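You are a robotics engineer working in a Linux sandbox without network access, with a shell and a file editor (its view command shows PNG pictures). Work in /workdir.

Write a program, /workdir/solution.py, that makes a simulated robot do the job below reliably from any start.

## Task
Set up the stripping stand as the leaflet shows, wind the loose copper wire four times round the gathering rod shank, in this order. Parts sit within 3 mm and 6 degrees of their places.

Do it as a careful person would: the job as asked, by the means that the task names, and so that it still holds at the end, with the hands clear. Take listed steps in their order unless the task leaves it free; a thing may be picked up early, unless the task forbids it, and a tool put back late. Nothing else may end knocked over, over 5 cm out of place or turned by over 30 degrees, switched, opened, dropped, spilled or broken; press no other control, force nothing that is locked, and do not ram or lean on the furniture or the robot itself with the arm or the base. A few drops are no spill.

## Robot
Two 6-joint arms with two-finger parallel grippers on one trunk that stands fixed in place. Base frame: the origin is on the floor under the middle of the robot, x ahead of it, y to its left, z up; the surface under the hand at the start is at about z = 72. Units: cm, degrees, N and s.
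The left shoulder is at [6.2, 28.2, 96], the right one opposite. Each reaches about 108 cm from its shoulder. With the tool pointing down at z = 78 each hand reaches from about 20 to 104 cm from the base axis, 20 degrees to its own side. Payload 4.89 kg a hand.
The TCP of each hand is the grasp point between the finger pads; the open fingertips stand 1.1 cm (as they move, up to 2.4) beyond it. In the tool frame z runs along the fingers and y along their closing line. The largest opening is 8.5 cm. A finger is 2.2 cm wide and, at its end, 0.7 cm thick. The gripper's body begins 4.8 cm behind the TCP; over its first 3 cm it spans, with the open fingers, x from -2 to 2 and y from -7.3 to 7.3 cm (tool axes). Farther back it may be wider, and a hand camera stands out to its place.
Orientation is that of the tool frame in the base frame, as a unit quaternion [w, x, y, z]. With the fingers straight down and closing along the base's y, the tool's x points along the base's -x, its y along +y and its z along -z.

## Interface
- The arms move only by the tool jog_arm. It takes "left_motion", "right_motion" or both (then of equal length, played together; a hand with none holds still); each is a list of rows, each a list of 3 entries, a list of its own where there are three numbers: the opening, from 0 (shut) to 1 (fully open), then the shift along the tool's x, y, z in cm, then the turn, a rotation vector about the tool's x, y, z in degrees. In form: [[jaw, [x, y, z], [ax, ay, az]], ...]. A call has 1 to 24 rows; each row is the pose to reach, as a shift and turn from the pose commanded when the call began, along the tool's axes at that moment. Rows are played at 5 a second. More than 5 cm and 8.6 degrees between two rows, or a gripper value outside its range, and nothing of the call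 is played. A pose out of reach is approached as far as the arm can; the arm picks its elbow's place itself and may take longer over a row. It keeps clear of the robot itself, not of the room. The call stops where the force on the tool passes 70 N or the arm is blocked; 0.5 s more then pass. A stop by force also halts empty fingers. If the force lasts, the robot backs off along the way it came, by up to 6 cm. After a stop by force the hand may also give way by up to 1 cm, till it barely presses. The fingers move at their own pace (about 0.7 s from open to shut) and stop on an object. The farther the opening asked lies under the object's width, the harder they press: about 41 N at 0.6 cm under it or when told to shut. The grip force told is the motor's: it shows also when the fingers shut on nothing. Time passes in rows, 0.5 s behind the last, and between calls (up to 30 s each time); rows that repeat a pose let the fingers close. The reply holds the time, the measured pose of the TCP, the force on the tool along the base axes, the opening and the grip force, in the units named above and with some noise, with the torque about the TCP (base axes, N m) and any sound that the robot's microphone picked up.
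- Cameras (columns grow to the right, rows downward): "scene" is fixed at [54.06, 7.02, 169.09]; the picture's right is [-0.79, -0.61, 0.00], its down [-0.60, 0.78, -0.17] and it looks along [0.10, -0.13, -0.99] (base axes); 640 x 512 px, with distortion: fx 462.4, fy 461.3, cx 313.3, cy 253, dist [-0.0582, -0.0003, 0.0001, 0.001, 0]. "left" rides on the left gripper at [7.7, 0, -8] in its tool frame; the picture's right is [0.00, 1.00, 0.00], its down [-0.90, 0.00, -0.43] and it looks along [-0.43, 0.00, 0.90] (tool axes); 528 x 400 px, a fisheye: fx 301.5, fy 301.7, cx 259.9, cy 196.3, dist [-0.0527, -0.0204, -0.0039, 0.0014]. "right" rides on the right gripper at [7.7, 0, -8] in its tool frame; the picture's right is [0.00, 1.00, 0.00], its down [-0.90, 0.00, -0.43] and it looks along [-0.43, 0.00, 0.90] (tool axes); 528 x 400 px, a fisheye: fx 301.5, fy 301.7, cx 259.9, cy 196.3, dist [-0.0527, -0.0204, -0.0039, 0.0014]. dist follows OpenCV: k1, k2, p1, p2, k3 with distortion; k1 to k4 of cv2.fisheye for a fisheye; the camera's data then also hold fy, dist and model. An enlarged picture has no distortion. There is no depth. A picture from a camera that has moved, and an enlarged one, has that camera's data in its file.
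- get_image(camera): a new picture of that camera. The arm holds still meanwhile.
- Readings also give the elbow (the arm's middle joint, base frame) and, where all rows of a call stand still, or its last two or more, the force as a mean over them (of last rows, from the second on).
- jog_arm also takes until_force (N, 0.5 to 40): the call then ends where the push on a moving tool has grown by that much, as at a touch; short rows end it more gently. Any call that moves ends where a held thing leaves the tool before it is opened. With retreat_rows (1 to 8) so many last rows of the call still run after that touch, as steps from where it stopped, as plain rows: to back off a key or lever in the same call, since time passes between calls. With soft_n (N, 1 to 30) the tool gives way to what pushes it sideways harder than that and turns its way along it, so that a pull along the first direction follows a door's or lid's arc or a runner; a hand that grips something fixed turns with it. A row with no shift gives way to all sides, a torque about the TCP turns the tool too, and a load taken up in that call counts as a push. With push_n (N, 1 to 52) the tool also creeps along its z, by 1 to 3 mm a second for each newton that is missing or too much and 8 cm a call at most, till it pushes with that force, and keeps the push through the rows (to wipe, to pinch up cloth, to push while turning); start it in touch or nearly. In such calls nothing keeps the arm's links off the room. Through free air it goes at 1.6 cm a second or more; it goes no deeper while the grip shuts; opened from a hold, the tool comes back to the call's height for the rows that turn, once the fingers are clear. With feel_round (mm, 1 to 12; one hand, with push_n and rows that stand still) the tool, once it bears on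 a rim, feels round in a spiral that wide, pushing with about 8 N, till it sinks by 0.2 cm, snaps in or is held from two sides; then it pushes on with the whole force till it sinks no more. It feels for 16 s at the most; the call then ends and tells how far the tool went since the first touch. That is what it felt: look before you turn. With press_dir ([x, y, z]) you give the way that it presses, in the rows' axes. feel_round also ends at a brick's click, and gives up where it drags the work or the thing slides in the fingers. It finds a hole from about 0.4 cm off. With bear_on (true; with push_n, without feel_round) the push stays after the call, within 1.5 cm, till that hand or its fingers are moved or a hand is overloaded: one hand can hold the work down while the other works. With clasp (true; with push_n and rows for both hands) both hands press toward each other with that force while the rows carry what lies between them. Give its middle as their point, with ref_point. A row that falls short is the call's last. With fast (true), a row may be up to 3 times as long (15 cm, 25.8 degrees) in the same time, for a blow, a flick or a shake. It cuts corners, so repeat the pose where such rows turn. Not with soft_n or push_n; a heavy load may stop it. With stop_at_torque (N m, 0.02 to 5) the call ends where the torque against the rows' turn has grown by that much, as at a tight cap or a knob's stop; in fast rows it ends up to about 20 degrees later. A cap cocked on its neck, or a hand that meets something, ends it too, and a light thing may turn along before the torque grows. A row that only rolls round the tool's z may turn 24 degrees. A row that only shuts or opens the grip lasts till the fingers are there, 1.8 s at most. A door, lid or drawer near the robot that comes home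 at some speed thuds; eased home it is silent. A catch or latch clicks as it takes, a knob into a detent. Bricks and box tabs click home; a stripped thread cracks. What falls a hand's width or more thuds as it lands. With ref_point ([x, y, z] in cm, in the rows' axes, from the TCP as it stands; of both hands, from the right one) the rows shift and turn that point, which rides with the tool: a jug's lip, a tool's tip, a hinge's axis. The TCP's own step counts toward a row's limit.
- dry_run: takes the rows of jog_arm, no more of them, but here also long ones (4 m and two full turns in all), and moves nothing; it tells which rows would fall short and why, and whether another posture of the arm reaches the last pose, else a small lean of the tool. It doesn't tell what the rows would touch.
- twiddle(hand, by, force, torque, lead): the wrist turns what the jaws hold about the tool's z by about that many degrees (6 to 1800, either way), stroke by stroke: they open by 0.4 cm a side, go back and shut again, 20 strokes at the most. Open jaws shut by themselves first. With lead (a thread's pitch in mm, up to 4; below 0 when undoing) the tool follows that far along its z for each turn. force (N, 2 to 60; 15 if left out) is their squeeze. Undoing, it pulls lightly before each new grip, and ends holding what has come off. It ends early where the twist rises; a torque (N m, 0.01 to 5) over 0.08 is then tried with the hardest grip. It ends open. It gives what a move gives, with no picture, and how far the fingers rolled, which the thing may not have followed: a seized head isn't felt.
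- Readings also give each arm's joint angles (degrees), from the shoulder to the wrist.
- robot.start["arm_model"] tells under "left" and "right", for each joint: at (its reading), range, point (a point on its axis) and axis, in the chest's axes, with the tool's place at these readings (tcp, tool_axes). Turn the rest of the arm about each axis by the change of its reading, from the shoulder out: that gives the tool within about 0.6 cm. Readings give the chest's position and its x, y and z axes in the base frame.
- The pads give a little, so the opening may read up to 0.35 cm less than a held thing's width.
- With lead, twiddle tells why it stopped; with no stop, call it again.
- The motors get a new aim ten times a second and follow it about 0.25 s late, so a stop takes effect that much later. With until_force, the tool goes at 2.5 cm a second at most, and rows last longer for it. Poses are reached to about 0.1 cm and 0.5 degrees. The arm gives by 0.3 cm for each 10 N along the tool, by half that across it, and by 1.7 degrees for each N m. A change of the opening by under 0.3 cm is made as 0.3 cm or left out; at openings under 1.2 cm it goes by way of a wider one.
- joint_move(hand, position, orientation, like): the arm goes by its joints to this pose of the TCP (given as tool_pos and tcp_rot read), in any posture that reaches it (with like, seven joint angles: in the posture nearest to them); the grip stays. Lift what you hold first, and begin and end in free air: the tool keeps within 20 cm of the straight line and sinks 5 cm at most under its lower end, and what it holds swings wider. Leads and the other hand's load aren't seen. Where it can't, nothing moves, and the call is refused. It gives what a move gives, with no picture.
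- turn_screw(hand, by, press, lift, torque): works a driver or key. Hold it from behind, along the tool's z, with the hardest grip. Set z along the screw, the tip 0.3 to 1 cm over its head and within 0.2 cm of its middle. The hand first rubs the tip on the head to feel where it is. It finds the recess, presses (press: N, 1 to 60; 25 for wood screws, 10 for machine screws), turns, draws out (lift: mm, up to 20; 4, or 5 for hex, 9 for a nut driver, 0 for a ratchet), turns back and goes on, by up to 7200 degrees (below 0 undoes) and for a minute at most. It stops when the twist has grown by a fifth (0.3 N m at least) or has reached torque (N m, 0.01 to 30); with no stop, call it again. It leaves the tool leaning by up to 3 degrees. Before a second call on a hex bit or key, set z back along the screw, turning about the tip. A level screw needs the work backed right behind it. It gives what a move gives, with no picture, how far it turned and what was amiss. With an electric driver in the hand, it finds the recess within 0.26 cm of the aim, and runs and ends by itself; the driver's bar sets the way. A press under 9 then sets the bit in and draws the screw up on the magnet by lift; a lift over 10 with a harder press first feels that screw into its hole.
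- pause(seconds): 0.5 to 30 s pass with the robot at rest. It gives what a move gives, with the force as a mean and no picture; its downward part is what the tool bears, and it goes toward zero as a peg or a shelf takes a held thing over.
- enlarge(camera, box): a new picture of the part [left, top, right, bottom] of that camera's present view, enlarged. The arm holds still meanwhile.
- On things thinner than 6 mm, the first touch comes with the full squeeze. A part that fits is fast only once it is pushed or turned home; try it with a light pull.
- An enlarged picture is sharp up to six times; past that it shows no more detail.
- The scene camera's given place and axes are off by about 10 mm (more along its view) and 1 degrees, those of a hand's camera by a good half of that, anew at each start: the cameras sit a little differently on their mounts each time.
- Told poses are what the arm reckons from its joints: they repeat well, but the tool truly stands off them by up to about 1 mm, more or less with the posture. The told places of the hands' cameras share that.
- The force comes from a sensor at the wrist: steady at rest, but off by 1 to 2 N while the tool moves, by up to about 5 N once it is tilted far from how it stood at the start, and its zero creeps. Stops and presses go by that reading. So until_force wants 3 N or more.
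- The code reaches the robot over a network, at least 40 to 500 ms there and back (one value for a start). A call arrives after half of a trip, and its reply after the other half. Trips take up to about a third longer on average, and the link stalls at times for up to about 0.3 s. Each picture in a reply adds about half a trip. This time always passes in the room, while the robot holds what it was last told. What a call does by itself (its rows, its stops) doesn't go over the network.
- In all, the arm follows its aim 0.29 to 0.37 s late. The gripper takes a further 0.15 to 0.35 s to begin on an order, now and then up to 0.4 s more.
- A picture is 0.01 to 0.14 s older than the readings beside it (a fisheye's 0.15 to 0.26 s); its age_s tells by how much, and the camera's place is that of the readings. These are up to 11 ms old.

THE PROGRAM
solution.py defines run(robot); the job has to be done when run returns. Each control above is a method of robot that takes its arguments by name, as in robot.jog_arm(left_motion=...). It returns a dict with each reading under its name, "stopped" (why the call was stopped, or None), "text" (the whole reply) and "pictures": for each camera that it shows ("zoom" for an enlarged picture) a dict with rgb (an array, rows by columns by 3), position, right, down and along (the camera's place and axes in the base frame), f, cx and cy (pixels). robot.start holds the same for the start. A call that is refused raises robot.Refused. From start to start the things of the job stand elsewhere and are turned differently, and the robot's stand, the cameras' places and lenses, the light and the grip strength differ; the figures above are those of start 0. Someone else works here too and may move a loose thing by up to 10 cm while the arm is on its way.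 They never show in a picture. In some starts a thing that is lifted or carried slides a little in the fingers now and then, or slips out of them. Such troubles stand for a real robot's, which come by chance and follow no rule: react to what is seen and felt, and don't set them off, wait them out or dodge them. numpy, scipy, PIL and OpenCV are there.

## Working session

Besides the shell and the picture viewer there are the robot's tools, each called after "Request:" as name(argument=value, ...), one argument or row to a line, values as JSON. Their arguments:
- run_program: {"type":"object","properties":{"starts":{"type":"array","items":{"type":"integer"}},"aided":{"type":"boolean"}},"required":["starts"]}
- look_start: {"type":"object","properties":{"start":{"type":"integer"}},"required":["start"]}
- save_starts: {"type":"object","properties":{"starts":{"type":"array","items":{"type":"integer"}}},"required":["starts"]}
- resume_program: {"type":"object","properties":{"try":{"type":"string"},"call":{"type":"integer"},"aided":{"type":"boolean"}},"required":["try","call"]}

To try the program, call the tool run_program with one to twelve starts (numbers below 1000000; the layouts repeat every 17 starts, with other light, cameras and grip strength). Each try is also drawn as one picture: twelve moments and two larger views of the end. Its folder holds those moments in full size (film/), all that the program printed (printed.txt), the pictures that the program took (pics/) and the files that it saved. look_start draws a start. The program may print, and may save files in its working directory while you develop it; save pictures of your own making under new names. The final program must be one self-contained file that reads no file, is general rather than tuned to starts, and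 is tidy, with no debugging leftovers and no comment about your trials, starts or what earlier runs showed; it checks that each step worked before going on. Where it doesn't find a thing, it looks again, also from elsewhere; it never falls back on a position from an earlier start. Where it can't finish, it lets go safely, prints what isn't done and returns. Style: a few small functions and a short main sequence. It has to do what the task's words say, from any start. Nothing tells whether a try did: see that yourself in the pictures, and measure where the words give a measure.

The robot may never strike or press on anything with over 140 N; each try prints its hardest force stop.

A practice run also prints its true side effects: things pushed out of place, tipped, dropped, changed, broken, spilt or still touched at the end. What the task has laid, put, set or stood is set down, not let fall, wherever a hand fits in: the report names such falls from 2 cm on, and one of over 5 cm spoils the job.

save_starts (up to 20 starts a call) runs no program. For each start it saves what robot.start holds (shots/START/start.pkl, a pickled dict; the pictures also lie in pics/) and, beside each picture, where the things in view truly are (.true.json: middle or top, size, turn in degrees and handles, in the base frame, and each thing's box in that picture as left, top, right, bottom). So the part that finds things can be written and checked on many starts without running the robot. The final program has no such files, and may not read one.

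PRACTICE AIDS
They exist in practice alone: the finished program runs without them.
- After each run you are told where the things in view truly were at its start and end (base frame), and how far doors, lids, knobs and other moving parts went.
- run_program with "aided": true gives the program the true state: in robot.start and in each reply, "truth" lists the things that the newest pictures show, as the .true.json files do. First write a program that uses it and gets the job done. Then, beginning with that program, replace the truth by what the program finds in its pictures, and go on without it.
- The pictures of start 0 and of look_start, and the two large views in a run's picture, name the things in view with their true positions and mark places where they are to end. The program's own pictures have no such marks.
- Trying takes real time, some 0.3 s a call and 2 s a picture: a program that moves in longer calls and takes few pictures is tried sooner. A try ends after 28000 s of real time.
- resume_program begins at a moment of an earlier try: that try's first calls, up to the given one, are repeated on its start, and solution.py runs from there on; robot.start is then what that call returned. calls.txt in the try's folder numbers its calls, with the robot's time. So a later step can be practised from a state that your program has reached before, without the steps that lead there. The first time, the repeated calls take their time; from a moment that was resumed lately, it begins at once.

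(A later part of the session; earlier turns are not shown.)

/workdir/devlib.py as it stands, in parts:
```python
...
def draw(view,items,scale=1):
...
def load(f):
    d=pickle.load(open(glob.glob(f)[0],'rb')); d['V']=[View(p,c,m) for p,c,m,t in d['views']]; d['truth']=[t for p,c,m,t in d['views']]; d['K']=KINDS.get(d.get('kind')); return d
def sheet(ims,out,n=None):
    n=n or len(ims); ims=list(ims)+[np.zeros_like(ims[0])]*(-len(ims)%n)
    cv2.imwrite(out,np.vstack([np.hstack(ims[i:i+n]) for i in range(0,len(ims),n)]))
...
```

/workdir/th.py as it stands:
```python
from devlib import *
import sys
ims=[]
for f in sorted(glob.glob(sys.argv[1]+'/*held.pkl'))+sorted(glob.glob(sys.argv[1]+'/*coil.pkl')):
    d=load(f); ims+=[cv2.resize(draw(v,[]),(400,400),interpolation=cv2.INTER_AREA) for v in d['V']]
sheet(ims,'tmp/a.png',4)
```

Request:
run_program(
  starts=[34,35,38,40,42,46,47,49],
  aided=true,
)

```text
start 34: the program ran to its end; ended at 784 s after 313 calls; force stops 0; side effects: none; picture: runs/031_start34/film.png
truly, at the start (base frame, cm): stand fork middle [70.8, -25.5, 77.2], turned -56.0 degrees; stand fork middle [73.6, -29.6, 77.2], turned -56.0 degrees; gathering rod middle [86.5, 11.1, 80.5], turned -105.0 degrees; scorched armature middle [70.3, 22.6, 73.8], turned -63.0 degrees; loose copper wire middle [68.3, 22.3, 73.4]; gathering rod shank top [86.5, 11.1, 80.5], turned 180.0 degrees; rod block middle [86.5, 11.1, 73.4], turned -105.0 degrees; slotted block middle [72.2, -27.6, 73.1], turned -56.0 degrees
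truly, at the end (base frame, cm): stand fork middle [77.3, 0.8, 77.0], turned -90.0 degrees; stand fork middle [77.3, -11.0, 77.0], turned -90.0 degrees; gathering rod middle [68.8, -4.0, 80.5], turned -124.0 degrees; scorched armature middle [77.3, -4.4, 79.6], turned -90.0 degrees; loose copper wire middle [73.0, -6.3, 78.3]; gathering rod shank top [68.8, -4.0, 80.5], turned 26.0 degrees; slotted block middle [72.2, -27.6, 73.1], turned -56.0 degrees
Trouble: the armature is not in the fingers.
Trouble: the armature has been moved.
[203|498] * seen [[0.09, -0.04], [0.07, -0.1], [-0.01, 0.05], [-0.03, 0.19]] true [[-0.01, -0.06], [0.01, -0.16], [-0.0, -0.03], [-0.0, 0.09]]
[203|498] * trace39 len 17.5 sweep 30..16 tip [11.4  3.2  8.1]
Trouble: the wire is not in the fingers.
[243|607] * seen [[0.09, -0.06], [0.05, -0.14], [0.29, -0.25], [0.0, 0.01]] true [[-0.01, -0.06], [0.01, -0.16], [0.3, -0.33], [-0.0, -0.01]]
[272|677] * seen [[0.11, -0.05], [0.04, -0.15], [0.29, -0.25], [0.01, -0.0]] true [[-0.01, -0.06], [0.01, -0.16], [-0.0, -0.03], [-0.0, -0.01]]
Trouble: a part has left its seat.
[302|750] * seen [[0.12, -0.06], [0.06, -0.15], [-0.07, -0.02], [-0.01, 0.02]] true [[-0.01, -0.06], [0.01, -0.16], [-0.0, -0.03], [-0.0, -0.01]]
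Trouble: a part has left its seat.
Traceback (most recent call last):
  File "solution.py", line 1129, in run
    _run(Spy(robot))
    ~~~~^^^^^^^^^^^^
  File "solution.py", line 1184, in _run
    _run0(robot)
    ~~~~~^^^^^^^
  File "solution.py", line 1045, in run
    persist(bench, wind, tries=3)
    ~~~~~~~^^^^^^^^^^^^^^^^^^^^^^
  File "solution.py", line 1117, in persist
    return _persist(bench, step, *a, **k)
  File "solution.py", line 1037, in persist
    raise Trouble(f"gave up after {tries} tries")
<run_path>.Trouble: gave up after 3 tries

[313|784] end real 788s pictures 106

start 35: the program ran to its end; ended at 1311 s after 499 calls; force stops 0; side effects: none; picture: runs/031_start35/film.png
truly, at the start (base frame, cm): stand fork middle [68.5, -27.3, 77.2], turned -68.0 degrees; stand fork middle [70.4, -31.9, 77.2], turned -68.0 degrees; gathering rod middle [80.2, 9.3, 80.5], turned -95.0 degrees; scorched armature middle [62.6, 14.3, 73.8], turned -107.0 degrees; loose copper wire middle [61.0, 15.5, 73.4]; gathering rod shank top [80.2, 9.3, 80.5], turned -95.0 degrees; slotted block middle [69.4, -29.6, 73.1], turned -68.0 degrees; rod block middle [80.2, 9.3, 73.4], turned -95.0 degrees; leaflet middle [97.7, -19.7, 85.3], turned -90.0 degrees
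truly, at the end (base frame, cm): stand fork middle [72.3, -4.2, 77.0], turned -90.0 degrees; stand fork middle [72.3, -15.9, 77.0], turned -90.0 degrees; gathering rod middle [63.8, -9.0, 80.6], turned -88.0 degrees; scorched armature middle [72.3, -9.5, 79.6], turned -90.0 degrees; loose copper wire middle [69.5, -9.1, 80.7]; gathering rod shank top [63.8, -9.0, 80.6], turned 7.0 degrees; slotted block middle [69.4, -29.6, 73.1], turned -68.0 degrees
[144|377] * seen [[0.13, -0.06], [0.11, 0.06], [0.01, 0.03], [-0.09, 0.0]] true [[0.01, -0.05], [0.02, 0.05], [0.01, -0.02], [-0.09, -0.1]]
[144|377] * trace25 len 18.75 sweep -20..-279 tip [ 1.1  7.  -2.7]
[186|496] * seen [[0.11, 0.08], [0.14, -0.13], [0.34, 0.09], [0.01, -0.36]] true [[0.01, 0.15], [0.02, -0.15], [0.31, 0.08], [0.11, -0.4]]
[216|573] * seen [[0.07, -0.05], [0.08, -0.0], [0.38, 0.02], [-0.04, -0.02]] true [[0.01, -0.05], [0.02, -0.05], [0.41, -0.02], [0.01, -0.1]]
[245|646] * seen [[0.08, -0.06], [0.08, -0.03], [0.11, 0.02], [-0.04, -0.02]] true [[0.01, -0.05], [0.02, -0.05], [0.11, -0.02], [0.01, -0.1]]
[245|646] * trace33 len 9.0 sweep -1149..-1166 tip [ 0.5 -7.4  5.6]
Trouble: the wire is not in the fingers.
[285|752] * seen [[0.02, -0.08], [0.09, -0.01], [0.3, 0.15], [-0.06, -0.03]] true [[0.01, -0.05], [0.02, -0.05], [0.31, 0.08], [0.01, -0.1]]
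[314|825] * seen [[0.04, -0.1], [0.09, -0.02], [0.33, 0.14], [-0.05, -0.03]] true [[0.01, -0.05], [0.02, -0.05], [0.31, 0.08], [0.01, -0.1]]
[343|898] * seen [[0.09, -0.07], [0.06, 0.0], [0.4, 0.02], [-0.06, -0.05]] true [[0.01, -0.05], [0.02, -0.05], [0.41, -0.02], [0.01, -0.1]]
[372|970] * seen [[0.08, -0.09], [0.06, -0.0], [0.21, -0.01], [-0.04, -0.03]] true [[0.01, -0.05], [0.02, -0.05], [0.21, -0.02], [0.01, -0.1]]
[372|970] * trace39 len 5.5 sweep -1468..-1466 tip [ 4.5 -2.3  5.8]
[401|1051] * seen [[0.09, -0.07], [0.07, -0.01], [0.28, 0.12], [-0.04, -0.04]] true [[0.01, -0.05], [0.02, -0.05], [0.31, 0.08], [0.01, -0.1]]
[430|1124] * seen [[0.12, -0.1], [0.05, -0.01], [0.28, 0.09], [-0.05, -0.04]] true [[0.01, -0.05], [0.02, -0.05], [0.31, 0.08], [0.01, -0.1]]
[459|1197] * seen [[0.09, -0.1], [0.07, -0.01], [0.3, 0.02], [-0.05, -0.04]] true [[0.01, -0.05], [0.02, -0.05], [0.31, -0.02], [0.01, -0.1]]
[488|1269] * seen [[0.1, -0.08], [0.08, 0.01], [0.02, 0.01], [-0.04, -0.02]] true [[0.01, -0.05], [0.02, -0.05], [0.01, -0.02], [0.01, -0.1]]
[488|1269] * trace44 len 4.5 sweep -1571..-1579 tip [-2.  -1.7  6.2]
[499|1311] end real 1209s pictures 158

start 38: the program ran to its end; ended at 681 s after 235 calls; force stops 0; side effects: none; picture: runs/031_start38/film.png
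truly, at the start (base frame, cm): stand fork middle [88.3, -21.6, 77.2], turned -121.0 degrees; stand fork middle [85.7, -25.9, 77.2], turned -121.0 degrees; gathering rod middle [93.2, 23.4, 80.5], turned -78.0 degrees; scorched armature middle [74.2, 19.4, 73.8], turned -141.0 degrees; loose copper wire middle [73.5, 21.3, 73.4]; gathering rod shank top [93.2, 23.4, 80.5], turned -69.0 degrees; rod block middle [93.2, 23.4, 73.4], turned -78.0 degrees
truly, at the end (base frame, cm): stand fork middle [87.3, -5.8, 77.0], turned -90.0 degrees; stand fork middle [87.3, 5.8, 77.0], turned -90.0 degrees; gathering rod middle [80.0, 9.7, 75.3], turned 159.0 degrees; scorched armature middle [74.2, 19.4, 73.8], turned -141.0 degrees; loose copper wire middle [73.5, 21.3, 73.4]; gathering rod shank top [80.0, 9.7, 75.3], turned -112.0 degrees
[84|226]    ! stopped in row 10 (left hand): the held thing left the tool; the commanded pose is now the measured one []
Trouble: the left arm was stopped on its way.
Trouble: the rod is not where it was seen.
Trouble: the rod is not where it was seen.
Trouble: the rod lay awkwardly and had to be moved first.
Trouble: the rod is not where it was seen.
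Trouble: the rod is not where it was seen.
Trouble: the rod is not where it was seen.
Trouble: the rod is not where it was seen.
Trouble: the rod lay awkwardly and had to be moved first.
Trouble: the rod is not where it was seen.
Traceback (most recent call last):
  File "solution.py", line 1129, in run
    _run(Spy(robot))
    ~~~~^^^^^^^^^^^^
  File "solution.py", line 1184, in _run
    _run0(robot)
    ~~~~~^^^^^^^
  File "solution.py", line 1044, in run
    persist(bench, seat, part)
    ~~~~~~~^^^^^^^^^^^^^^^^^^^
  File "solution.py", line 1117, in persist
    return _persist(bench, step, *a, **k)
  File "solution.py", line 1037, in persist
    raise Trouble(f"gave up after {tries} tries")
<run_path>.Trouble: gave up after 10 tries

[235|680] end real 574s pictures 85

start 40: the program ran to its end; ended at 822 s after 352 calls; force stops 0; side effects: strip wire is still touched; picture: runs/031_start40/film.png
truly, at the start (base frame, cm): stand fork middle [59.1, -19.2, 77.2], turned -58.0 degrees; stand fork middle [61.7, -23.4, 77.2], turned -58.0 degrees; gathering rod middle [83.2, 17.9, 80.5], turned -80.0 degrees; scorched armature middle [67.5, 17.2, 73.8], turned 21.0 degrees; loose copper wire middle [67.5, 17.5, 73.9]; gathering rod shank top [83.2, 17.9, 80.5], turned -76.0 degrees; slotted block middle [60.4, -21.3, 73.1], turned -58.0 degrees; rod block middle [83.2, 17.9, 73.4], turned -80.0 degrees
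truly, at the end (base frame, cm): stand fork middle [77.3, 5.9, 77.0], turned -90.0 degrees; stand fork middle [77.3, -6.0, 77.0], turned -90.0 degrees; gathering rod middle [68.8, 0.9, 80.5], turned -101.0 degrees; scorched armature middle [77.4, 0.2, 79.6], turned -90.0 degrees; loose copper wire middle [65.0, -20.7, 88.3]; gathering rod shank top [68.8, 0.9, 80.5], turned 91.0 degrees; slotted block middle [60.4, -21.3, 73.1], turned -58.0 degrees
[143|329] * seen [[0.12, -0.02], [0.1, -0.01], [0.0, 0.06], [-0.08, -0.02]] true [[-0.0, -0.01], [0.05, -0.01], [0.02, 0.01], [-0.08, -0.06]]
[143|329] * trace25 len 15.5 sweep -30..38 tip [ 7.8  6.2 -0.5]
Trouble: the wire is not in the fingers.
[192|449] * seen [[0.11, 0.11], [0.06, -0.12], [0.29, -0.26], [-0.2, -0.34]] true [[-0.0, 0.19], [0.05, -0.11], [0.32, -0.29], [-0.08, -0.36]]
[222|516] * seen [[0.11, 0.01], [0.12, -0.09], [0.29, -0.26], [-0.09, -0.06]] true [[-0.0, -0.01], [0.05, -0.01], [0.32, -0.29], [-0.08, -0.06]]
[251|579] * seen [[0.12, 0.09], [0.07, -0.1], [0.02, -0.11], [-0.1, -0.34]] true [[-0.0, 0.09], [0.05, -0.11], [0.02, -0.09], [-0.08, -0.36]]
[281|646] * seen [[0.1, -0.05], [0.11, -0.07], [0.0, -0.08], [0.02, -0.18]] true [[-0.0, -0.01], [0.05, -0.11], [0.02, -0.09], [0.02, -0.16]]
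[281|646] * trace33 len 1.75 sweep 706..693 tip [ 4.3 -2.2 -1.9]
Trouble: there is no room to pinch the wire.
[311|717] * seen [[0.14, 0.09], [0.05, -0.1], [0.16, -0.14], [-0.17, -0.35]] true [[-0.0, 0.09], [0.05, -0.11], [0.02, -0.09], [-0.08, -0.36]]
[341|784] * seen [[0.07, -0.03], [0.11, -0.0], [-0.01, -0.02], [0.06, -0.21]] true [[-0.0, -0.01], [0.05, -0.01], [0.02, -0.09], [0.12, -0.16]]
[341|784] * trace35 len 2.25 sweep 703..691 tip [ 4.8 -2.6 -2.3]
Trouble: there is no room to pinch the wire.
Traceback (most recent call last):
  File "solution.py", line 1129, in run
    _run(Spy(robot))
    ~~~~^^^^^^^^^^^^
  File "solution.py", line 1184, in _run
    _run0(robot)
    ~~~~~^^^^^^^
  File "solution.py", line 1045, in run
    persist(bench, wind, tries=3)
    ~~~~~~~^^^^^^^^^^^^^^^^^^^^^^
  File "solution.py", line 1117, in persist
    return _persist(bench, step, *a, **k)
  File "solution.py", line 1037, in persist
    raise Trouble(f"gave up after {tries} tries")
<run_path>.Trouble: gave up after 3 tries

[352|822] end real 1404s pictures 114

start 42: the program ran to its end; ended at 773 s after 331 calls; force stops 0; side effects: strip wire is still touched; picture: runs/031_start42/film.png
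truly, at the start (base frame, cm): stand fork middle [75.3, -26.9, 77.2], turned -65.0 degrees; stand fork middle [77.4, -31.4, 77.2], turned -65.0 degrees; gathering rod middle [82.4, 14.1, 80.5], turned -86.0 degrees; scorched armature middle [70.7, 11.6, 73.8], turned -75.0 degrees; loose copper wire middle [68.6, 11.7, 73.4]; gathering rod shank top [82.4, 14.1, 80.5], turned -88.0 degrees; slotted block middle [76.3, -29.1, 73.1], turned -65.0 degrees; rod block middle [82.4, 14.1, 73.4], turned -86.0 degrees
truly, at the end (base frame, cm): stand fork middle [77.3, -4.2, 77.0], turned -90.0 degrees; stand fork middle [77.3, -15.9, 77.0], turned -91.0 degrees; gathering rod middle [68.8, -9.0, 80.5], turned -102.0 degrees; scorched armature middle [77.3, -9.6, 79.6], turned -90.0 degrees; loose copper wire middle [62.9, 10.2, 88.6]; gathering rod shank top [68.8, -9.0, 80.5], turned 127.0 degrees; slotted block middle [76.3, -29.1, 73.1], turned -65.0 degrees
[145|329] * seen [[0.12, -0.06], [0.12, 0.02], [-0.01, 0.02], [0.03, 0.13]] true [[0.03, -0.03], [0.05, -0.03], [0.04, 0.01], [0.14, 0.13]]
[145|329] * trace27 len 18.5 sweep -17..-279 tip [ 1.2  7.1 -2.8]
Trouble: the wire is not in the fingers.
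[193|446] * seen [[0.09, 0.12], [0.11, -0.15], [0.34, 0.1], [0.16, -0.35]] true [[0.03, 0.17], [0.05, -0.13], [0.34, 0.11], [0.24, -0.37]]
[223|514] * seen [[0.06, -0.09], [0.1, 0.03], [-0.02, -0.01], [-0.01, 0.0]] true [[0.03, -0.03], [0.05, 0.07], [0.04, 0.01], [0.04, -0.07]]
[223|514] * trace33 len 9.5 sweep -920..-938 tip [-8.1  6.4  4.8]
Trouble: the wire is not in the fingers.
[261|604] * seen [[-0.03, 0.09], [0.13, -0.04], [0.0, -0.36], [-0.03, -0.15]] true [[0.03, -0.03], [0.05, -0.03], [0.04, -0.39], [0.14, 0.03]]
[290|669] * seen [[0.06, 0.11], [0.1, -0.02], [-0.01, -0.01], [-0.12, -0.22]] true [[0.03, 0.17], [0.05, -0.03], [0.04, 0.01], [-0.06, -0.27]]
[320|736] * seen [[0.08, -0.05], [0.1, 0.01], [-0.01, 0.0], [0.02, -0.07]] true [[0.03, -0.03], [0.05, -0.03], [0.04, 0.01], [0.04, -0.07]]
Trouble: the wire's free end was not found.
Traceback (most recent call last):
  File "solution.py", line 1129, in run
    _run(Spy(robot))
    ~~~~^^^^^^^^^^^^
  File "solution.py", line 1184, in _run
    _run0(robot)
    ~~~~~^^^^^^^
  File "solution.py", line 1045, in run
    persist(bench, wind, tries=3)
    ~~~~~~~^^^^^^^^^^^^^^^^^^^^^^
  File "solution.py", line 1117, in persist
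    return _persist(bench, step, *a, **k)
  File "solution.py", line 1037, in persist
    raise Trouble(f"gave up after {tries} tries")
<run_path>.Trouble: gave up after 3 tries

[331|773] end real 1092s pictures 108

start 46: the program ran to its end; ended at 990 s after 420 calls; force stops 0; side effects: none; picture: runs/031_start46/film.png
truly, at the start (base frame, cm): stand fork middle [62.1, -16.3, 77.2], turned -83.0 degrees; stand fork middle [62.7, -21.3, 77.2], turned -83.0 degrees; gathering rod middle [83.0, 23.7, 80.5], turned -79.0 degrees; scorched armature middle [72.3, 26.0, 73.8], turned -88.0 degrees; loose copper wire middle [70.3, 26.6, 73.4]; gathering rod shank top [83.0, 23.7, 80.5], turned -86.0 degrees; slotted block middle [62.4, -18.8, 73.1], turned -83.0 degrees; rod block middle [83.0, 23.7, 73.4], turned -79.0 degrees
truly, at the end (base frame, cm): stand fork middle [77.3, -5.9, 77.0], turned 90.0 degrees; stand fork middle [77.3, 5.8, 77.0], turned -90.0 degrees; gathering rod middle [68.8, 1.0, 80.6], turned -115.0 degrees; scorched armature middle [77.3, 0.6, 79.6], turned -90.0 degrees; loose copper wire middle [74.4, 0.8, 80.8]; gathering rod shank top [68.8, 1.0, 80.6], turned -9.0 degrees; slotted block middle [62.7, -19.6, 73.1], turned -90.0 degrees
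Trouble: the fork has swung too far in the grip.
[212|474] * seen [[0.14, -0.05], [0.03, 0.07], [-0.0, 0.01], [-0.09, 0.1]] true [[-0.02, -0.0], [0.06, -0.0], [0.01, -0.01], [0.02, 0.05]]
[212|474] * trace47 len 18.5 sweep -19..-279 tip [ 1.2  7.1 -2.9]
[254|585] * seen [[0.1, 0.13], [0.04, -0.16], [0.35, 0.11], [0.16, -0.35]] true [[-0.02, 0.2], [0.06, -0.1], [0.31, 0.09], [0.22, -0.35]]
[284|655] * seen [[0.08, -0.03], [0.05, 0.06], [-0.01, -0.02], [0.01, 0.05]] true [[-0.02, -0.0], [0.06, -0.0], [0.01, -0.01], [0.02, 0.05]]
[284|655] * trace54 len 10.0 sweep -1155..-1161 tip [ 1.1 -7.3  5.7]
Trouble: the wire is not in the fingers.
[322|749] * seen [[0.12, -0.04], [0.05, 0.04], [0.26, 0.3], [-0.02, 0.05]] true [[-0.02, -0.0], [0.06, -0.0], [0.21, 0.29], [0.02, 0.05]]
[351|815] * seen [[0.06, -0.01], [0.08, 0.07], [0.06, -0.04], [-0.02, 0.06]] true [[-0.02, -0.0], [0.06, -0.0], [0.01, -0.11], [0.02, 0.05]]
[351|815] * trace57 len 8.5 sweep -1298..-1317 tip [-3.3  5.   6.7]
[380|887] * seen [[0.11, -0.03], [0.08, 0.06], [0.23, 0.22], [-0.01, 0.05]] true [[-0.02, -0.0], [0.06, -0.0], [0.21, 0.19], [0.02, 0.05]]
[409|952] * seen [[0.05, -0.01], [0.07, 0.05], [0.03, 0.0], [-0.04, 0.06]] true [[-0.02, -0.0], [0.06, -0.0], [0.01, -0.01], [0.02, 0.05]]
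[409|952] * trace60 len 5.5 sweep -1581..-1584 tip [-2.8 -2.   6.1]
[420|990] end real 998s pictures 135

start 47: the program ran to its end; ended at 705 s after 285 calls; force stops 0; side effects: none; picture: runs/031_start47/film.png
truly, at the start (base frame, cm): stand fork middle [61.7, -25.0, 77.2], turned -104.0 degrees; stand fork middle [60.5, -29.9, 77.2], turned -104.0 degrees; gathering rod middle [85.3, 9.8, 80.5], turned -81.0 degrees; scorched armature middle [67.7, 21.2, 73.8], turned -77.0 degrees; loose copper wire middle [65.7, 21.4, 73.4]; gathering rod shank top [85.3, 9.8, 80.5], turned -86.0 degrees; slotted block middle [61.1, -27.5, 73.1], turned -104.0 degrees
truly, at the end (base frame, cm): stand fork middle [72.3, 0.8, 77.0], turned -90.0 degrees; stand fork middle [72.3, -10.9, 77.0], turned -90.0 degrees; gathering rod middle [63.8, -4.0, 80.6], turned -76.0 degrees; scorched armature middle [72.3, -4.6, 79.6], turned -90.0 degrees; loose copper wire middle [69.4, -4.2, 80.8]; gathering rod shank top [63.8, -4.0, 80.6], turned 3.0 degrees; slotted block middle [61.1, -27.4, 73.1], turned -104.0 degrees
[143|342] * seen [[0.1, -0.07], [0.11, -0.0], [0.01, 0.01], [-0.03, 0.06]] true [[-0.05, -0.07], [-0.04, -0.07], [-0.05, -0.02], [-0.05, -0.01]]
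[143|342] * trace25 len 18.5 sweep -19..-279 tip [ 1.1  7.  -2.7]
[185|452] * seen [[0.12, 0.14], [0.09, -0.17], [0.32, 0.11], [0.12, -0.35]] true [[-0.05, 0.13], [-0.04, -0.17], [0.25, 0.08], [0.15, -0.41]]
[214|520] * seen [[0.12, -0.11], [0.08, 0.05], [-0.0, -0.01], [0.02, -0.08]] true [[-0.05, -0.07], [-0.04, 0.03], [-0.05, -0.02], [-0.05, -0.11]]
[214|520] * trace32 len 10.0 sweep -1157..-1165 tip [ 0.6 -7.4  5.7]
[245|600] * seen [[0.12, -0.09], [0.09, 0.02], [0.23, 0.28], [0.02, -0.08]] true [[-0.05, -0.07], [-0.04, -0.07], [0.15, 0.28], [-0.05, -0.21]]
[274|667] * seen [[0.12, -0.11], [0.09, 0.03], [-0.0, 0.01], [0.03, -0.1]] true [[-0.05, -0.07], [-0.04, -0.07], [-0.05, -0.02], [-0.05, -0.21]]
[274|667] * trace36 len 5.5 sweep -1574..-1576 tip [-2.4 -2.3  6.3]
[285|705] end real 738s pictures 91

start 49: the program ran to its end; ended at 781 s after 336 calls; force stops 0; side effects: strip wire is still touched; picture: runs/031_start49/film.png
truly, at the start (base frame, cm): stand fork middle [76.1, -17.4, 77.2], turned -117.0 degrees; stand fork middle [73.8, -21.8, 77.2], turned -117.0 degrees; gathering rod middle [84.0, 23.2, 80.5], turned -95.0 degrees; scorched armature middle [75.8, 21.8, 73.8], turned -85.0 degrees; loose copper wire middle [73.9, 22.3, 73.4]; gathering rod shank top [84.0, 23.2, 80.5], turned 180.0 degrees; slotted block middle [75.0, -19.6, 73.1], turned -117.0 degrees; rod block middle [84.0, 23.2, 73.4], turned -95.0 degrees; leaflet middle [100.2, -1.8, 85.3], turned -89.0 degrees
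truly, at the end (base frame, cm): stand fork middle [77.3, 6.0, 77.0], turned -90.0 degrees; stand fork middle [77.3, -5.9, 77.0], turned -90.0 degrees; gathering rod middle [68.7, 0.6, 80.6], turned -124.0 degrees; scorched armature middle [77.2, 0.4, 79.6], turned -90.0 degrees; loose copper wire middle [60.8, 18.5, 91.2]; gathering rod shank top [68.7, 0.6, 80.6], turned -113.0 degrees; slotted block middle [75.0, -19.6, 73.1], turned -117.0 degrees
[146|324] * seen [[0.04, 0.01], [0.13, -0.0], [0.0, 0.01], [-0.01, 0.05]] true [[-0.04, -0.01], [0.05, -0.01], [-0.0, -0.03], [0.0, 0.03]]
[146|324] * trace27 len 18.75 sweep -7..68 tip [ 3.4  8.5 -1.4]
Trouble: the wire is not in the fingers.
[185|420] * seen [[0.04, 0.12], [0.12, -0.04], [0.13, -0.28], [0.06, -0.24]] true [[-0.04, 0.19], [0.05, -0.01], [0.1, -0.33], [0.1, -0.27]]
[215|486] * seen [[0.08, -0.04], [0.05, 0.0], [0.07, -0.19], [-0.14, -0.06]] true [[-0.04, -0.01], [0.05, -0.01], [0.1, -0.33], [-0.1, -0.07]]
[215|486] * trace30 len 19.25 sweep 351..243 tip [ -5.8 -11.5   0.4]
Trouble: the wire is not in the fingers.
[254|583] * seen [[0.08, 0.04], [0.1, -0.05], [0.17, -0.33], [-0.13, 0.34]] true [[-0.04, -0.01], [0.05, -0.11], [0.1, -0.33], [-0.1, 0.33]]
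[284|648] * seen [[0.05, -0.04], [0.12, 0.01], [0.08, -0.27], [-0.01, -0.1]] true [[-0.04, -0.01], [0.05, -0.01], [0.1, -0.33], [0.1, -0.17]]
[313|710] * seen [[0.02, 0.0], [0.13, 0.0], [0.03, -0.03], [0.01, -0.11]] true [[-0.04, -0.01], [0.05, -0.01], [-0.0, -0.03], [0.1, -0.17]]
[313|710] * trace34 len 10.5 sweep 388..412 tip [11.2 14.2 -0.6]
Trouble: the wire is not in the fingers.
Traceback (most recent call last):
  File "solution.py", line 1129, in run
    _run(Spy(robot))
    ~~~~^^^^^^^^^^^^
  File "solution.py", line 1184, in _run
    _run0(robot)
    ~~~~~^^^^^^^
  File "solution.py", line 1045, in run
    persist(bench, wind, tries=3)
    ~~~~~~~^^^^^^^^^^^^^^^^^^^^^^
  File "solution.py", line 1117, in persist
    return _persist(bench, step, *a, **k)
  File "solution.py", line 1037, in persist
    raise Trouble(f"gave up after {tries} tries")
<run_path>.Trouble: gave up after 3 tries

[336|781] end real 859s pictures 107
```

```bash
cd /workdir; for s in 42 49; do echo == $s; sed -n '/===== wind/,$p' runs/031_start$s/log.txt | grep -v "seen\|plan" | cut -c1-170; done
```

```text
== 42
[125|285] ===== wind
[145|329] * trace27 len 18.5 sweep -17..-279 tip [ 1.2  7.1 -2.8]
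[147|345]   feel right short 0.02 [0.9, 0.2, 0.2] 2.05
[148|347]   pinch right 1.25 from tip, yaw 40 lean [-0.  0.  0.]
[152|357]   held True -363 [ -0.1 -15.6   4.7] [ 0. -0.  0.] [1.2, 1.1, -0.6]
[155|364]   held True -500 [ 0.1 13.8  4.8] [ 0.  0. -0.] [0.4, 0.0, -0.1]
[158|371]   held True -680 [  0.1 -12.    4.8] [-0.  0.  0.] [1.1, 1.4, -0.6]
[161|378]   held False -860 [-0.  10.3  4.8] [-0.  0.  0.] [0.1, -0.2, -0.1]
[196|454]   fit32 armature [0.7] moved [0.02 0.06 0.  ] [ 0.5 -0.1  0.5] err [-0.07  0.09  0.1 ] true yaw -90.0 tilt 72
[198|459]   feel right short 0.07 [0.9, 0.2, 0.2] 5.64
[201|464]   feel right short 0.71 [0.8, -1.1, -4.0] 3.27
[223|514] * trace33 len 9.5 sweep -920..-938 tip [-8.1  6.4  4.8]
[226|533]   feel left short 0.05 [-0.3, 0.2, 1.6] 2.01
[227|534]   pinch left 1.25 from tip, yaw -37 lean [ 0. -0.  0.]
[230|539]   held False -965 [ 0.  10.3  4.8] [-0. -0.  0.] [-1.7, -2.2, 0.9]
[263|609]   fit35 rod [0.61] moved [ 0.03  0.04 -0.  ] [ 0.9 -4.   0.4] err [-0.01  0.07 -0.3 ] true yaw -101.0 tilt 3
[265|615]   feel right short 0.11 [0.8, 0.1, 0.8] 2.11
[268|621]   feel right short 0.15 [0.6, 0.4, 1.1] 0.99
[293|677]   fit36 armature [0.7] moved [0.   0.14 0.01] [ 0.7  0.3 -0. ] err [-0.06  0.19  0.07] true yaw -90.0 tilt 90
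[295|682]   feel right short 0.05 [1.1, 0.1, 1.1] 5.64
[298|687]   feel right short 0.59 [0.7, 0.1, -3.3] 3.27
[331|773] end real 1092s pictures 108
== 49
[126|281] ===== wind
[146|324] * trace27 len 18.75 sweep -7..68 tip [ 3.4  8.5 -1.4]
[149|344]   feel left short 0.05 [-0.2, -0.7, 0.3] 2.01
[150|345]   pinch left 1.25 from tip, yaw 19 lean [-0.  0.  0.]
[154|356]   held False 171 [ -0.2 -17.4   4.9] [-0. -0.  0.] [-0.8, -0.8, 0.4]
[188|428]   fit29 armature [0.71] moved [-0.03  0.03 -0.02] [0.6 0.  0.4] err [-0.07  0.05  0.05] true yaw -90.0 tilt 90
[190|433]   feel right short 0.08 [0.5, 0.2, 0.4] 5.64
[193|439]   feel right short 0.55 [1.6, -0.1, -2.4] 3.27
[215|486] * trace30 len 19.25 sweep 351..243 tip [ -5.8 -11.5   0.4]
[217|503]   feel right short 0.06 [0.5, 0.3, 0.9] 2.04
[218|504]   pinch right 1.25 from tip, yaw 62 lean [-0.  0.  0.]
[222|516]   held False 347 [ 0.1 15.6  5. ] [ 0.  0. -0.] [1.0, 0.2, 0.2]
[257|591]   fit32 armature [0.67] moved [0.02 0.01 0.02] [0.5 0.  0.6] err [-0.01  0.02  0.08] true yaw -91.0 tilt 144
[259|596]   feel right short 0.05 [0.3, -0.3, 0.8] 5.61
[262|602]   feel right short 0.59 [1.6, -1.2, 0.3] 3.27
[287|658]   fit33 rod [0.67] moved [ 0.14 -0.05 -0.  ] [-0.5 -1.6 -0.2] err [ 0.12  0.01 -0.25] true yaw -117.0 tilt 3
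[289|664]   feel left short 0.10 [-0.2, -0.5, 0.7] 2.04
[292|669]   feel left short 0.28 [0.0, -0.4, 0.8] 0.99
[313|710] * trace34 len 10.5 sweep 388..412 tip [11.2 14.2 -0.6]
[316|731]   feel left short 0.04 [-0.5, -0.7, 0.5] 1.95
[317|732]   pinch left 1.25 from tip, yaw 74 lean [-0.  0.  0.]
[321|744]   held True 520 [ -0.1 -13.9   4.9] [-0. -0.  0.] [0.0, -0.6, 0.7]
[324|751]   held False 680 [ 0.2 12.1  4.8] [ 0.  0. -0.] [0.1, -0.2, 0.1]
[336|781] end real 859s pictures 107
```

```bash
cd /workdir && python3 th.py runs/031_start42
```

```text
(no output)
```

View /workdir/tmp/a.png

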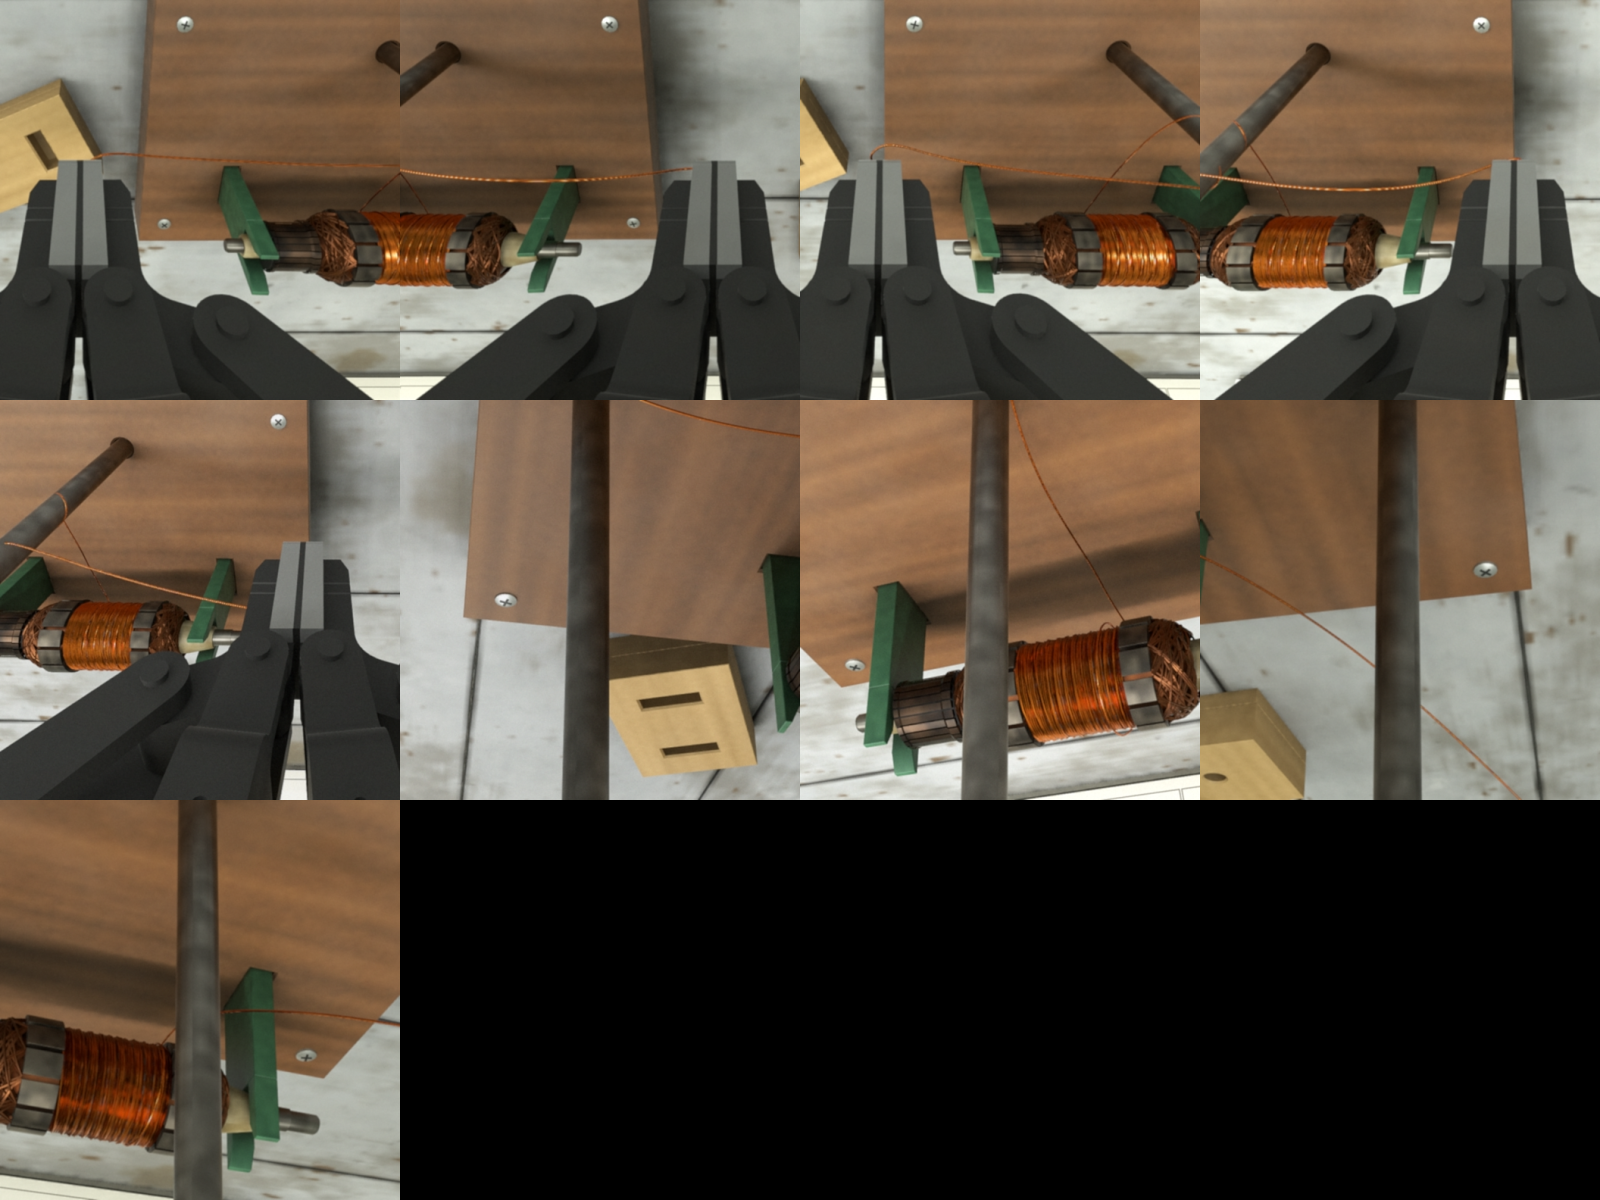

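View /workdir/runs/031_start42/film.png

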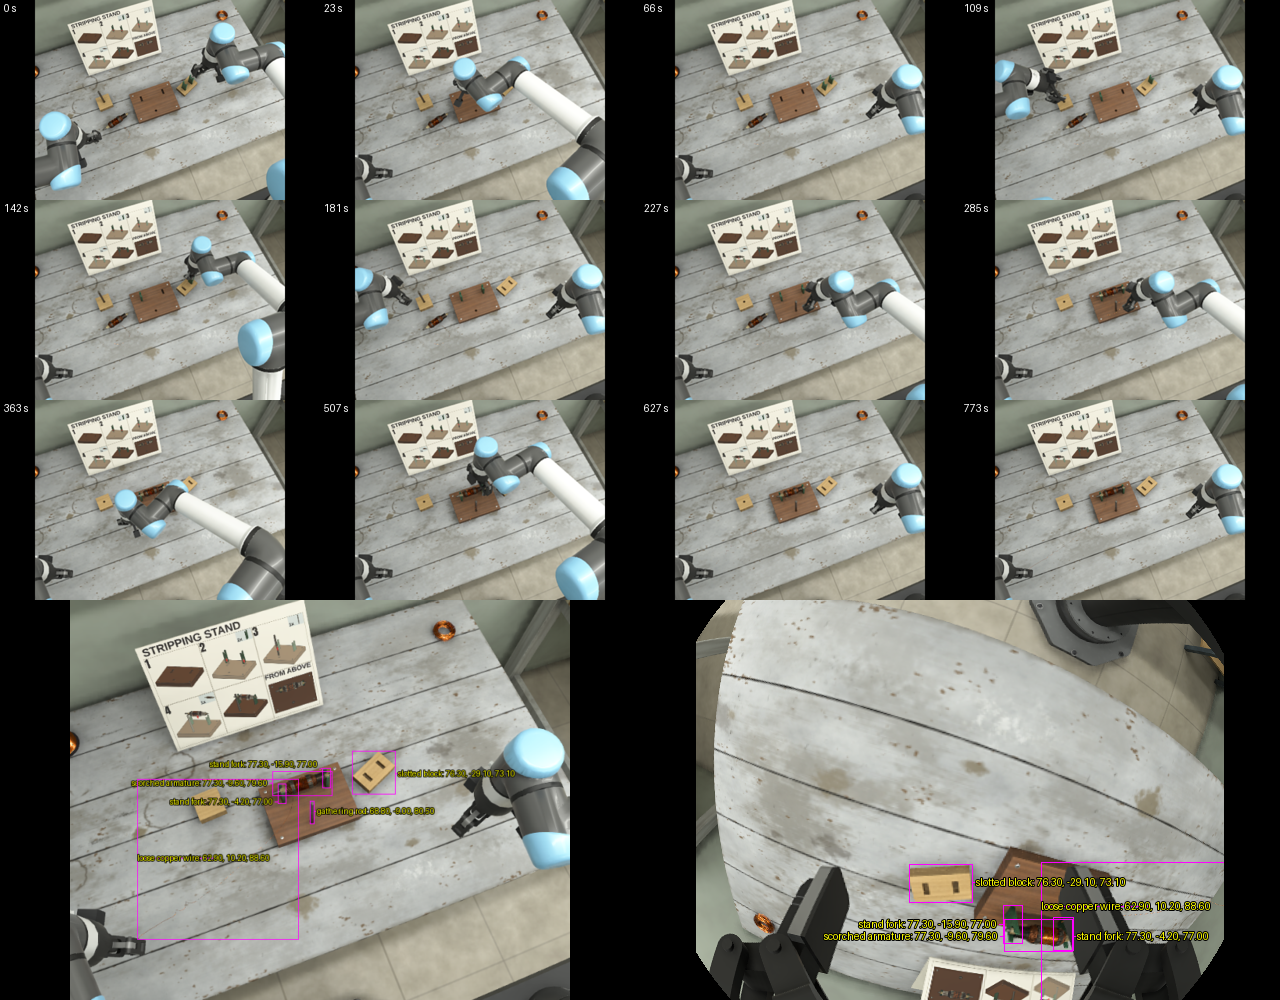

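```bash
cd /workdir && ls runs/031_start42/film runs/031_start42/pics | head -40; sed -n '225,270p' runs/031_start42/calls.txt | cut -c1-150
```

```text
runs/031_start42/film:
00_0s.png
01_23s.png
02_66s.png
03_109s.png
04_142s.png
05_181s.png
06_227s.png
07_285s.png
08_363s.png
09_507s.png
10_627s.png
11_773s.png

runs/031_start42/pics:
000_left.json
000_left.png
000_right.json
000_right.png
000_scene.json
000_scene.png
004_zoom.json
004_zoom.png
006_zoom.json
006_zoom.png
010_zoom.json
010_zoom.png
013_zoom.json
013_zoom.png
016_zoom.json
016_zoom.png
018_zoom.json
018_zoom.png
021_zoom.json
021_zoom.png
025_zoom.json
025_zoom.png
027_zoom.json
027_zoom.png
030_zoom.json
225 528.9 s jog_arm
226 532.6 s jog_arm
227 534.1 s jog_arm
228 535.2 s jog_arm
229 538.7 s jog_arm
230 538.7 s enlarge
231 540.4 s jog_arm
232 542.1 s jog_arm
233 546.2 s jog_arm
234 546.2 s enlarge
235 549.2 s jog_arm
236 549.2 s enlarge
237 552.9 s jog_arm
238 556.0 s jog_arm
239 556.1 s enlarge
240 559.0 s jog_arm
241 559.0 s enlarge
242 563.6 s jog_arm
243 567.7 s jog_arm
244 567.8 s enlarge
245 572.1 s jog_arm
246 572.1 s enlarge
247 575.5 s jog_arm
248 575.5 s enlarge
249 580.6 s jog_arm
250 582.5 s jog_arm
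251 582.6 s enlarge
252 586.9 s jog_arm
253 590.4 s jog_arm
254 590.5 s enlarge
255 594.0 s jog_arm
256 594.0 s enlarge
257 597.4 s jog_arm
258 597.4 s enlarge
259 602.5 s jog_arm
260 604.4 s jog_arm
261 604.5 s enlarge
262 609.4 s jog_arm
263 609.5 s enlarge
264 611.2 s jog_arm
265 615.0 s jog_arm
266 616.4 s jog_arm
267 618.7 s jog_arm
268 620.8 s jog_arm
269 622.0 s jog_arm
270 623.7 s jog_arm
```

```bash
cd /workdir && python3 - <<'P'
from devlib import *
d='runs/031_start42/pics/'
ims=[cv2.imread(d+f'{n}_zoom.png') for n in (230,234,236,239,241,244)]
sheet(ims,'tmp/a.png',3)
P
```

```text
[ WARN:0@0.212] global loadsave.cpp:275 findDecoder imread_('runs/031_start42/pics/234_zoom.png'): can't open/read file: check file path/integrity
[ WARN:0@0.212] global loadsave.cpp:275 findDecoder imread_('runs/031_start42/pics/236_zoom.png'): can't open/read file: check file path/integrity
[ WARN:0@0.212] global loadsave.cpp:275 findDecoder imread_('runs/031_start42/pics/239_zoom.png'): can't open/read file: check file path/integrity
[ WARN:0@0.212] global loadsave.cpp:275 findDecoder imread_('runs/031_start42/pics/241_zoom.png'): can't open/read file: check file path/integrity
Traceback (most recent call last):
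  File "<stdin>", line 4, in <module>
  File "/workdir/devlib.py", line 30, in sheet
    cv2.imwrite(out,np.vstack([np.hstack(ims[i:i+n]) for i in range(0,len(ims),n)]))
                               ~~~~~~~~~^^^^^^^^^^^^
ValueError: all the input arrays must have same number of dimensions, but the array at index 0 has 3 dimension(s) and the array at index 1 has 1 dimension(s)
```

View /workdir/tmp/a.png

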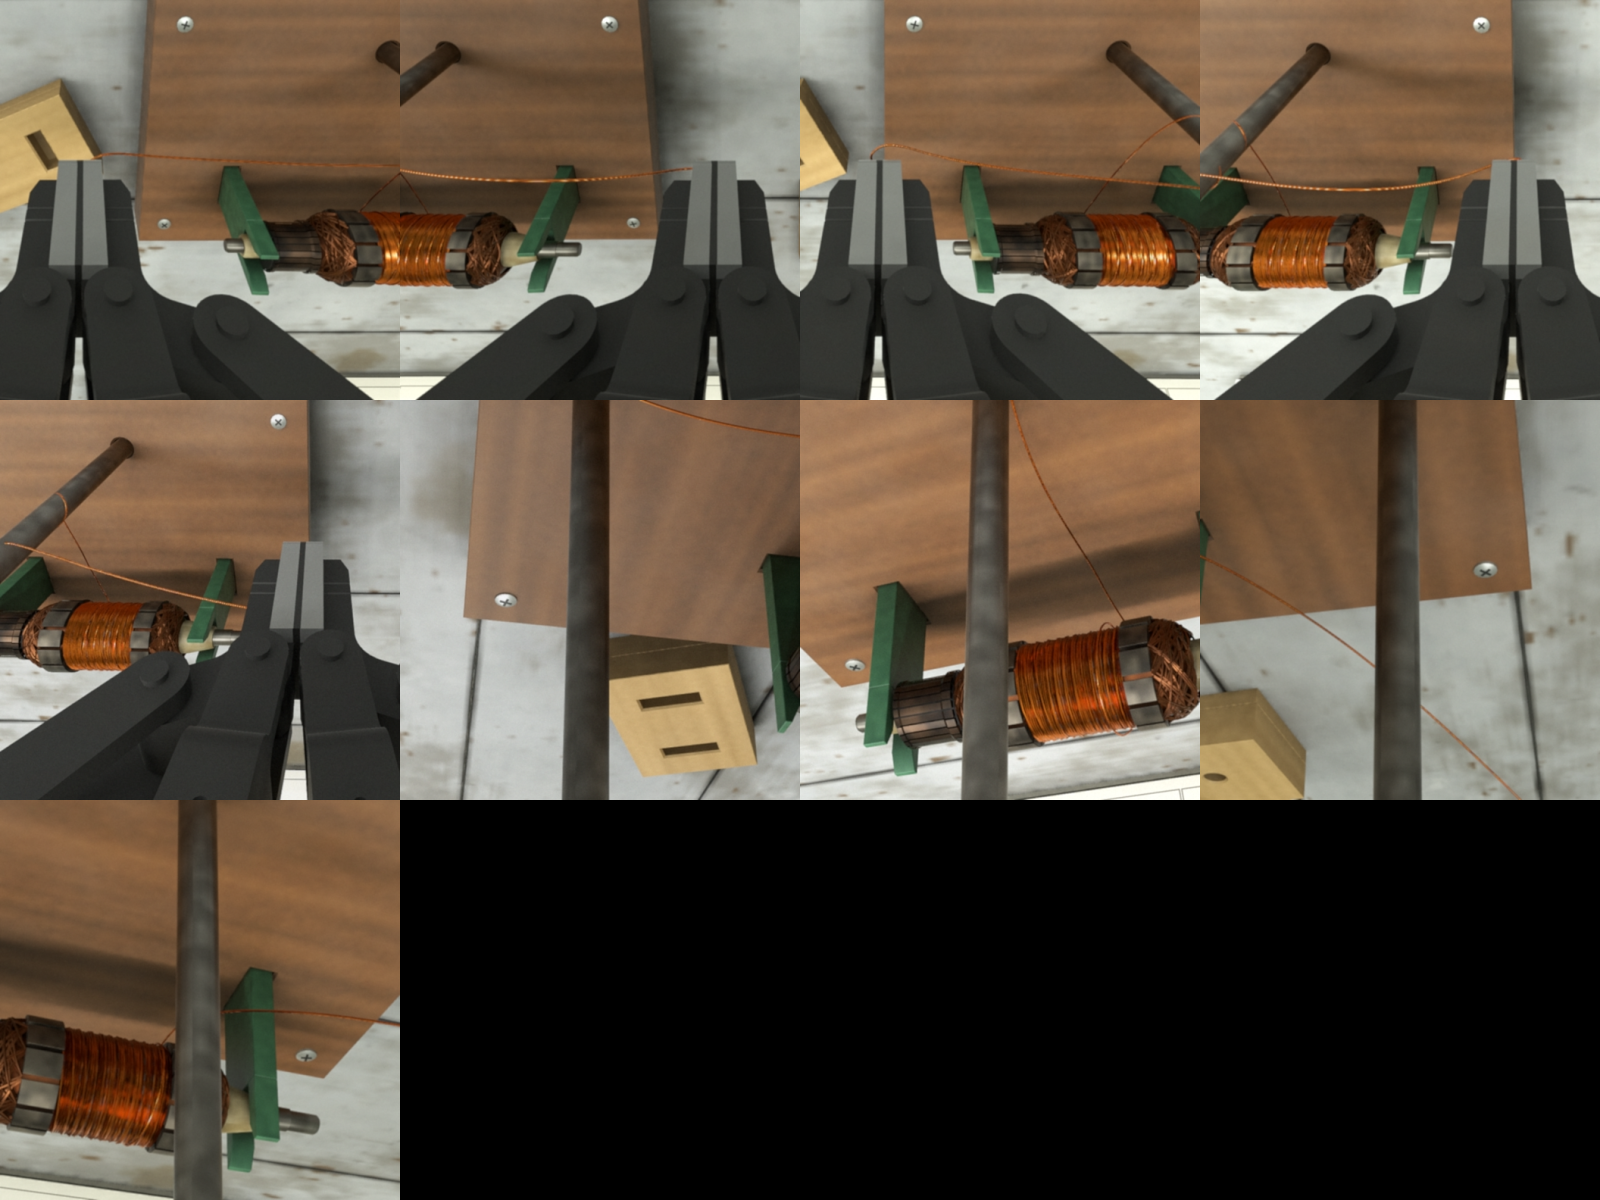

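```bash
cd /workdir && ls runs/031_start42/*.pkl | tail -14; ls runs/031_start42/pics | tail -32 | grep png | tr '\n' ' '; cat > tv.py <<'P'
from devlib import *
import sys
ims=[]
for g in sys.argv[1:]:
    for f in sorted(glob.glob(g)):
        d=load(f); ims+=[cv2.resize(draw(v,[]),(400,400),interpolation=cv2.INTER_AREA) for v in d['V']]
sheet(ims,'tmp/a.png',4)
P
python3 tv.py 'runs/031_start42/f033_wire.pkl' 'runs/031_start42/f037_wire.pkl'
```

```text
runs/031_start42/f037_wire.pkl
runs/031_start42/f038_coil.pkl
runs/031_start42/state_0.pkl
runs/031_start42/state_100.pkl
runs/031_start42/state_125.pkl
runs/031_start42/state_145.pkl
runs/031_start42/state_193.pkl
runs/031_start42/state_223.pkl
runs/031_start42/state_23.pkl
runs/031_start42/state_261.pkl
runs/031_start42/state_290.pkl
runs/031_start42/state_320.pkl
runs/031_start42/state_48.pkl
runs/031_start42/state_75.pkl
329_zoom.png 332_zoom.png 335_zoom.png 338_zoom.png 349_zoom.png 351_zoom.png 353_zoom.png 356_zoom.png 359_zoom.png 361_zoom.png 363_zoom.png 367_zoom.png 370_zoom.png 372_zoom.png 375_zoom.png 377_zoom.png 
```

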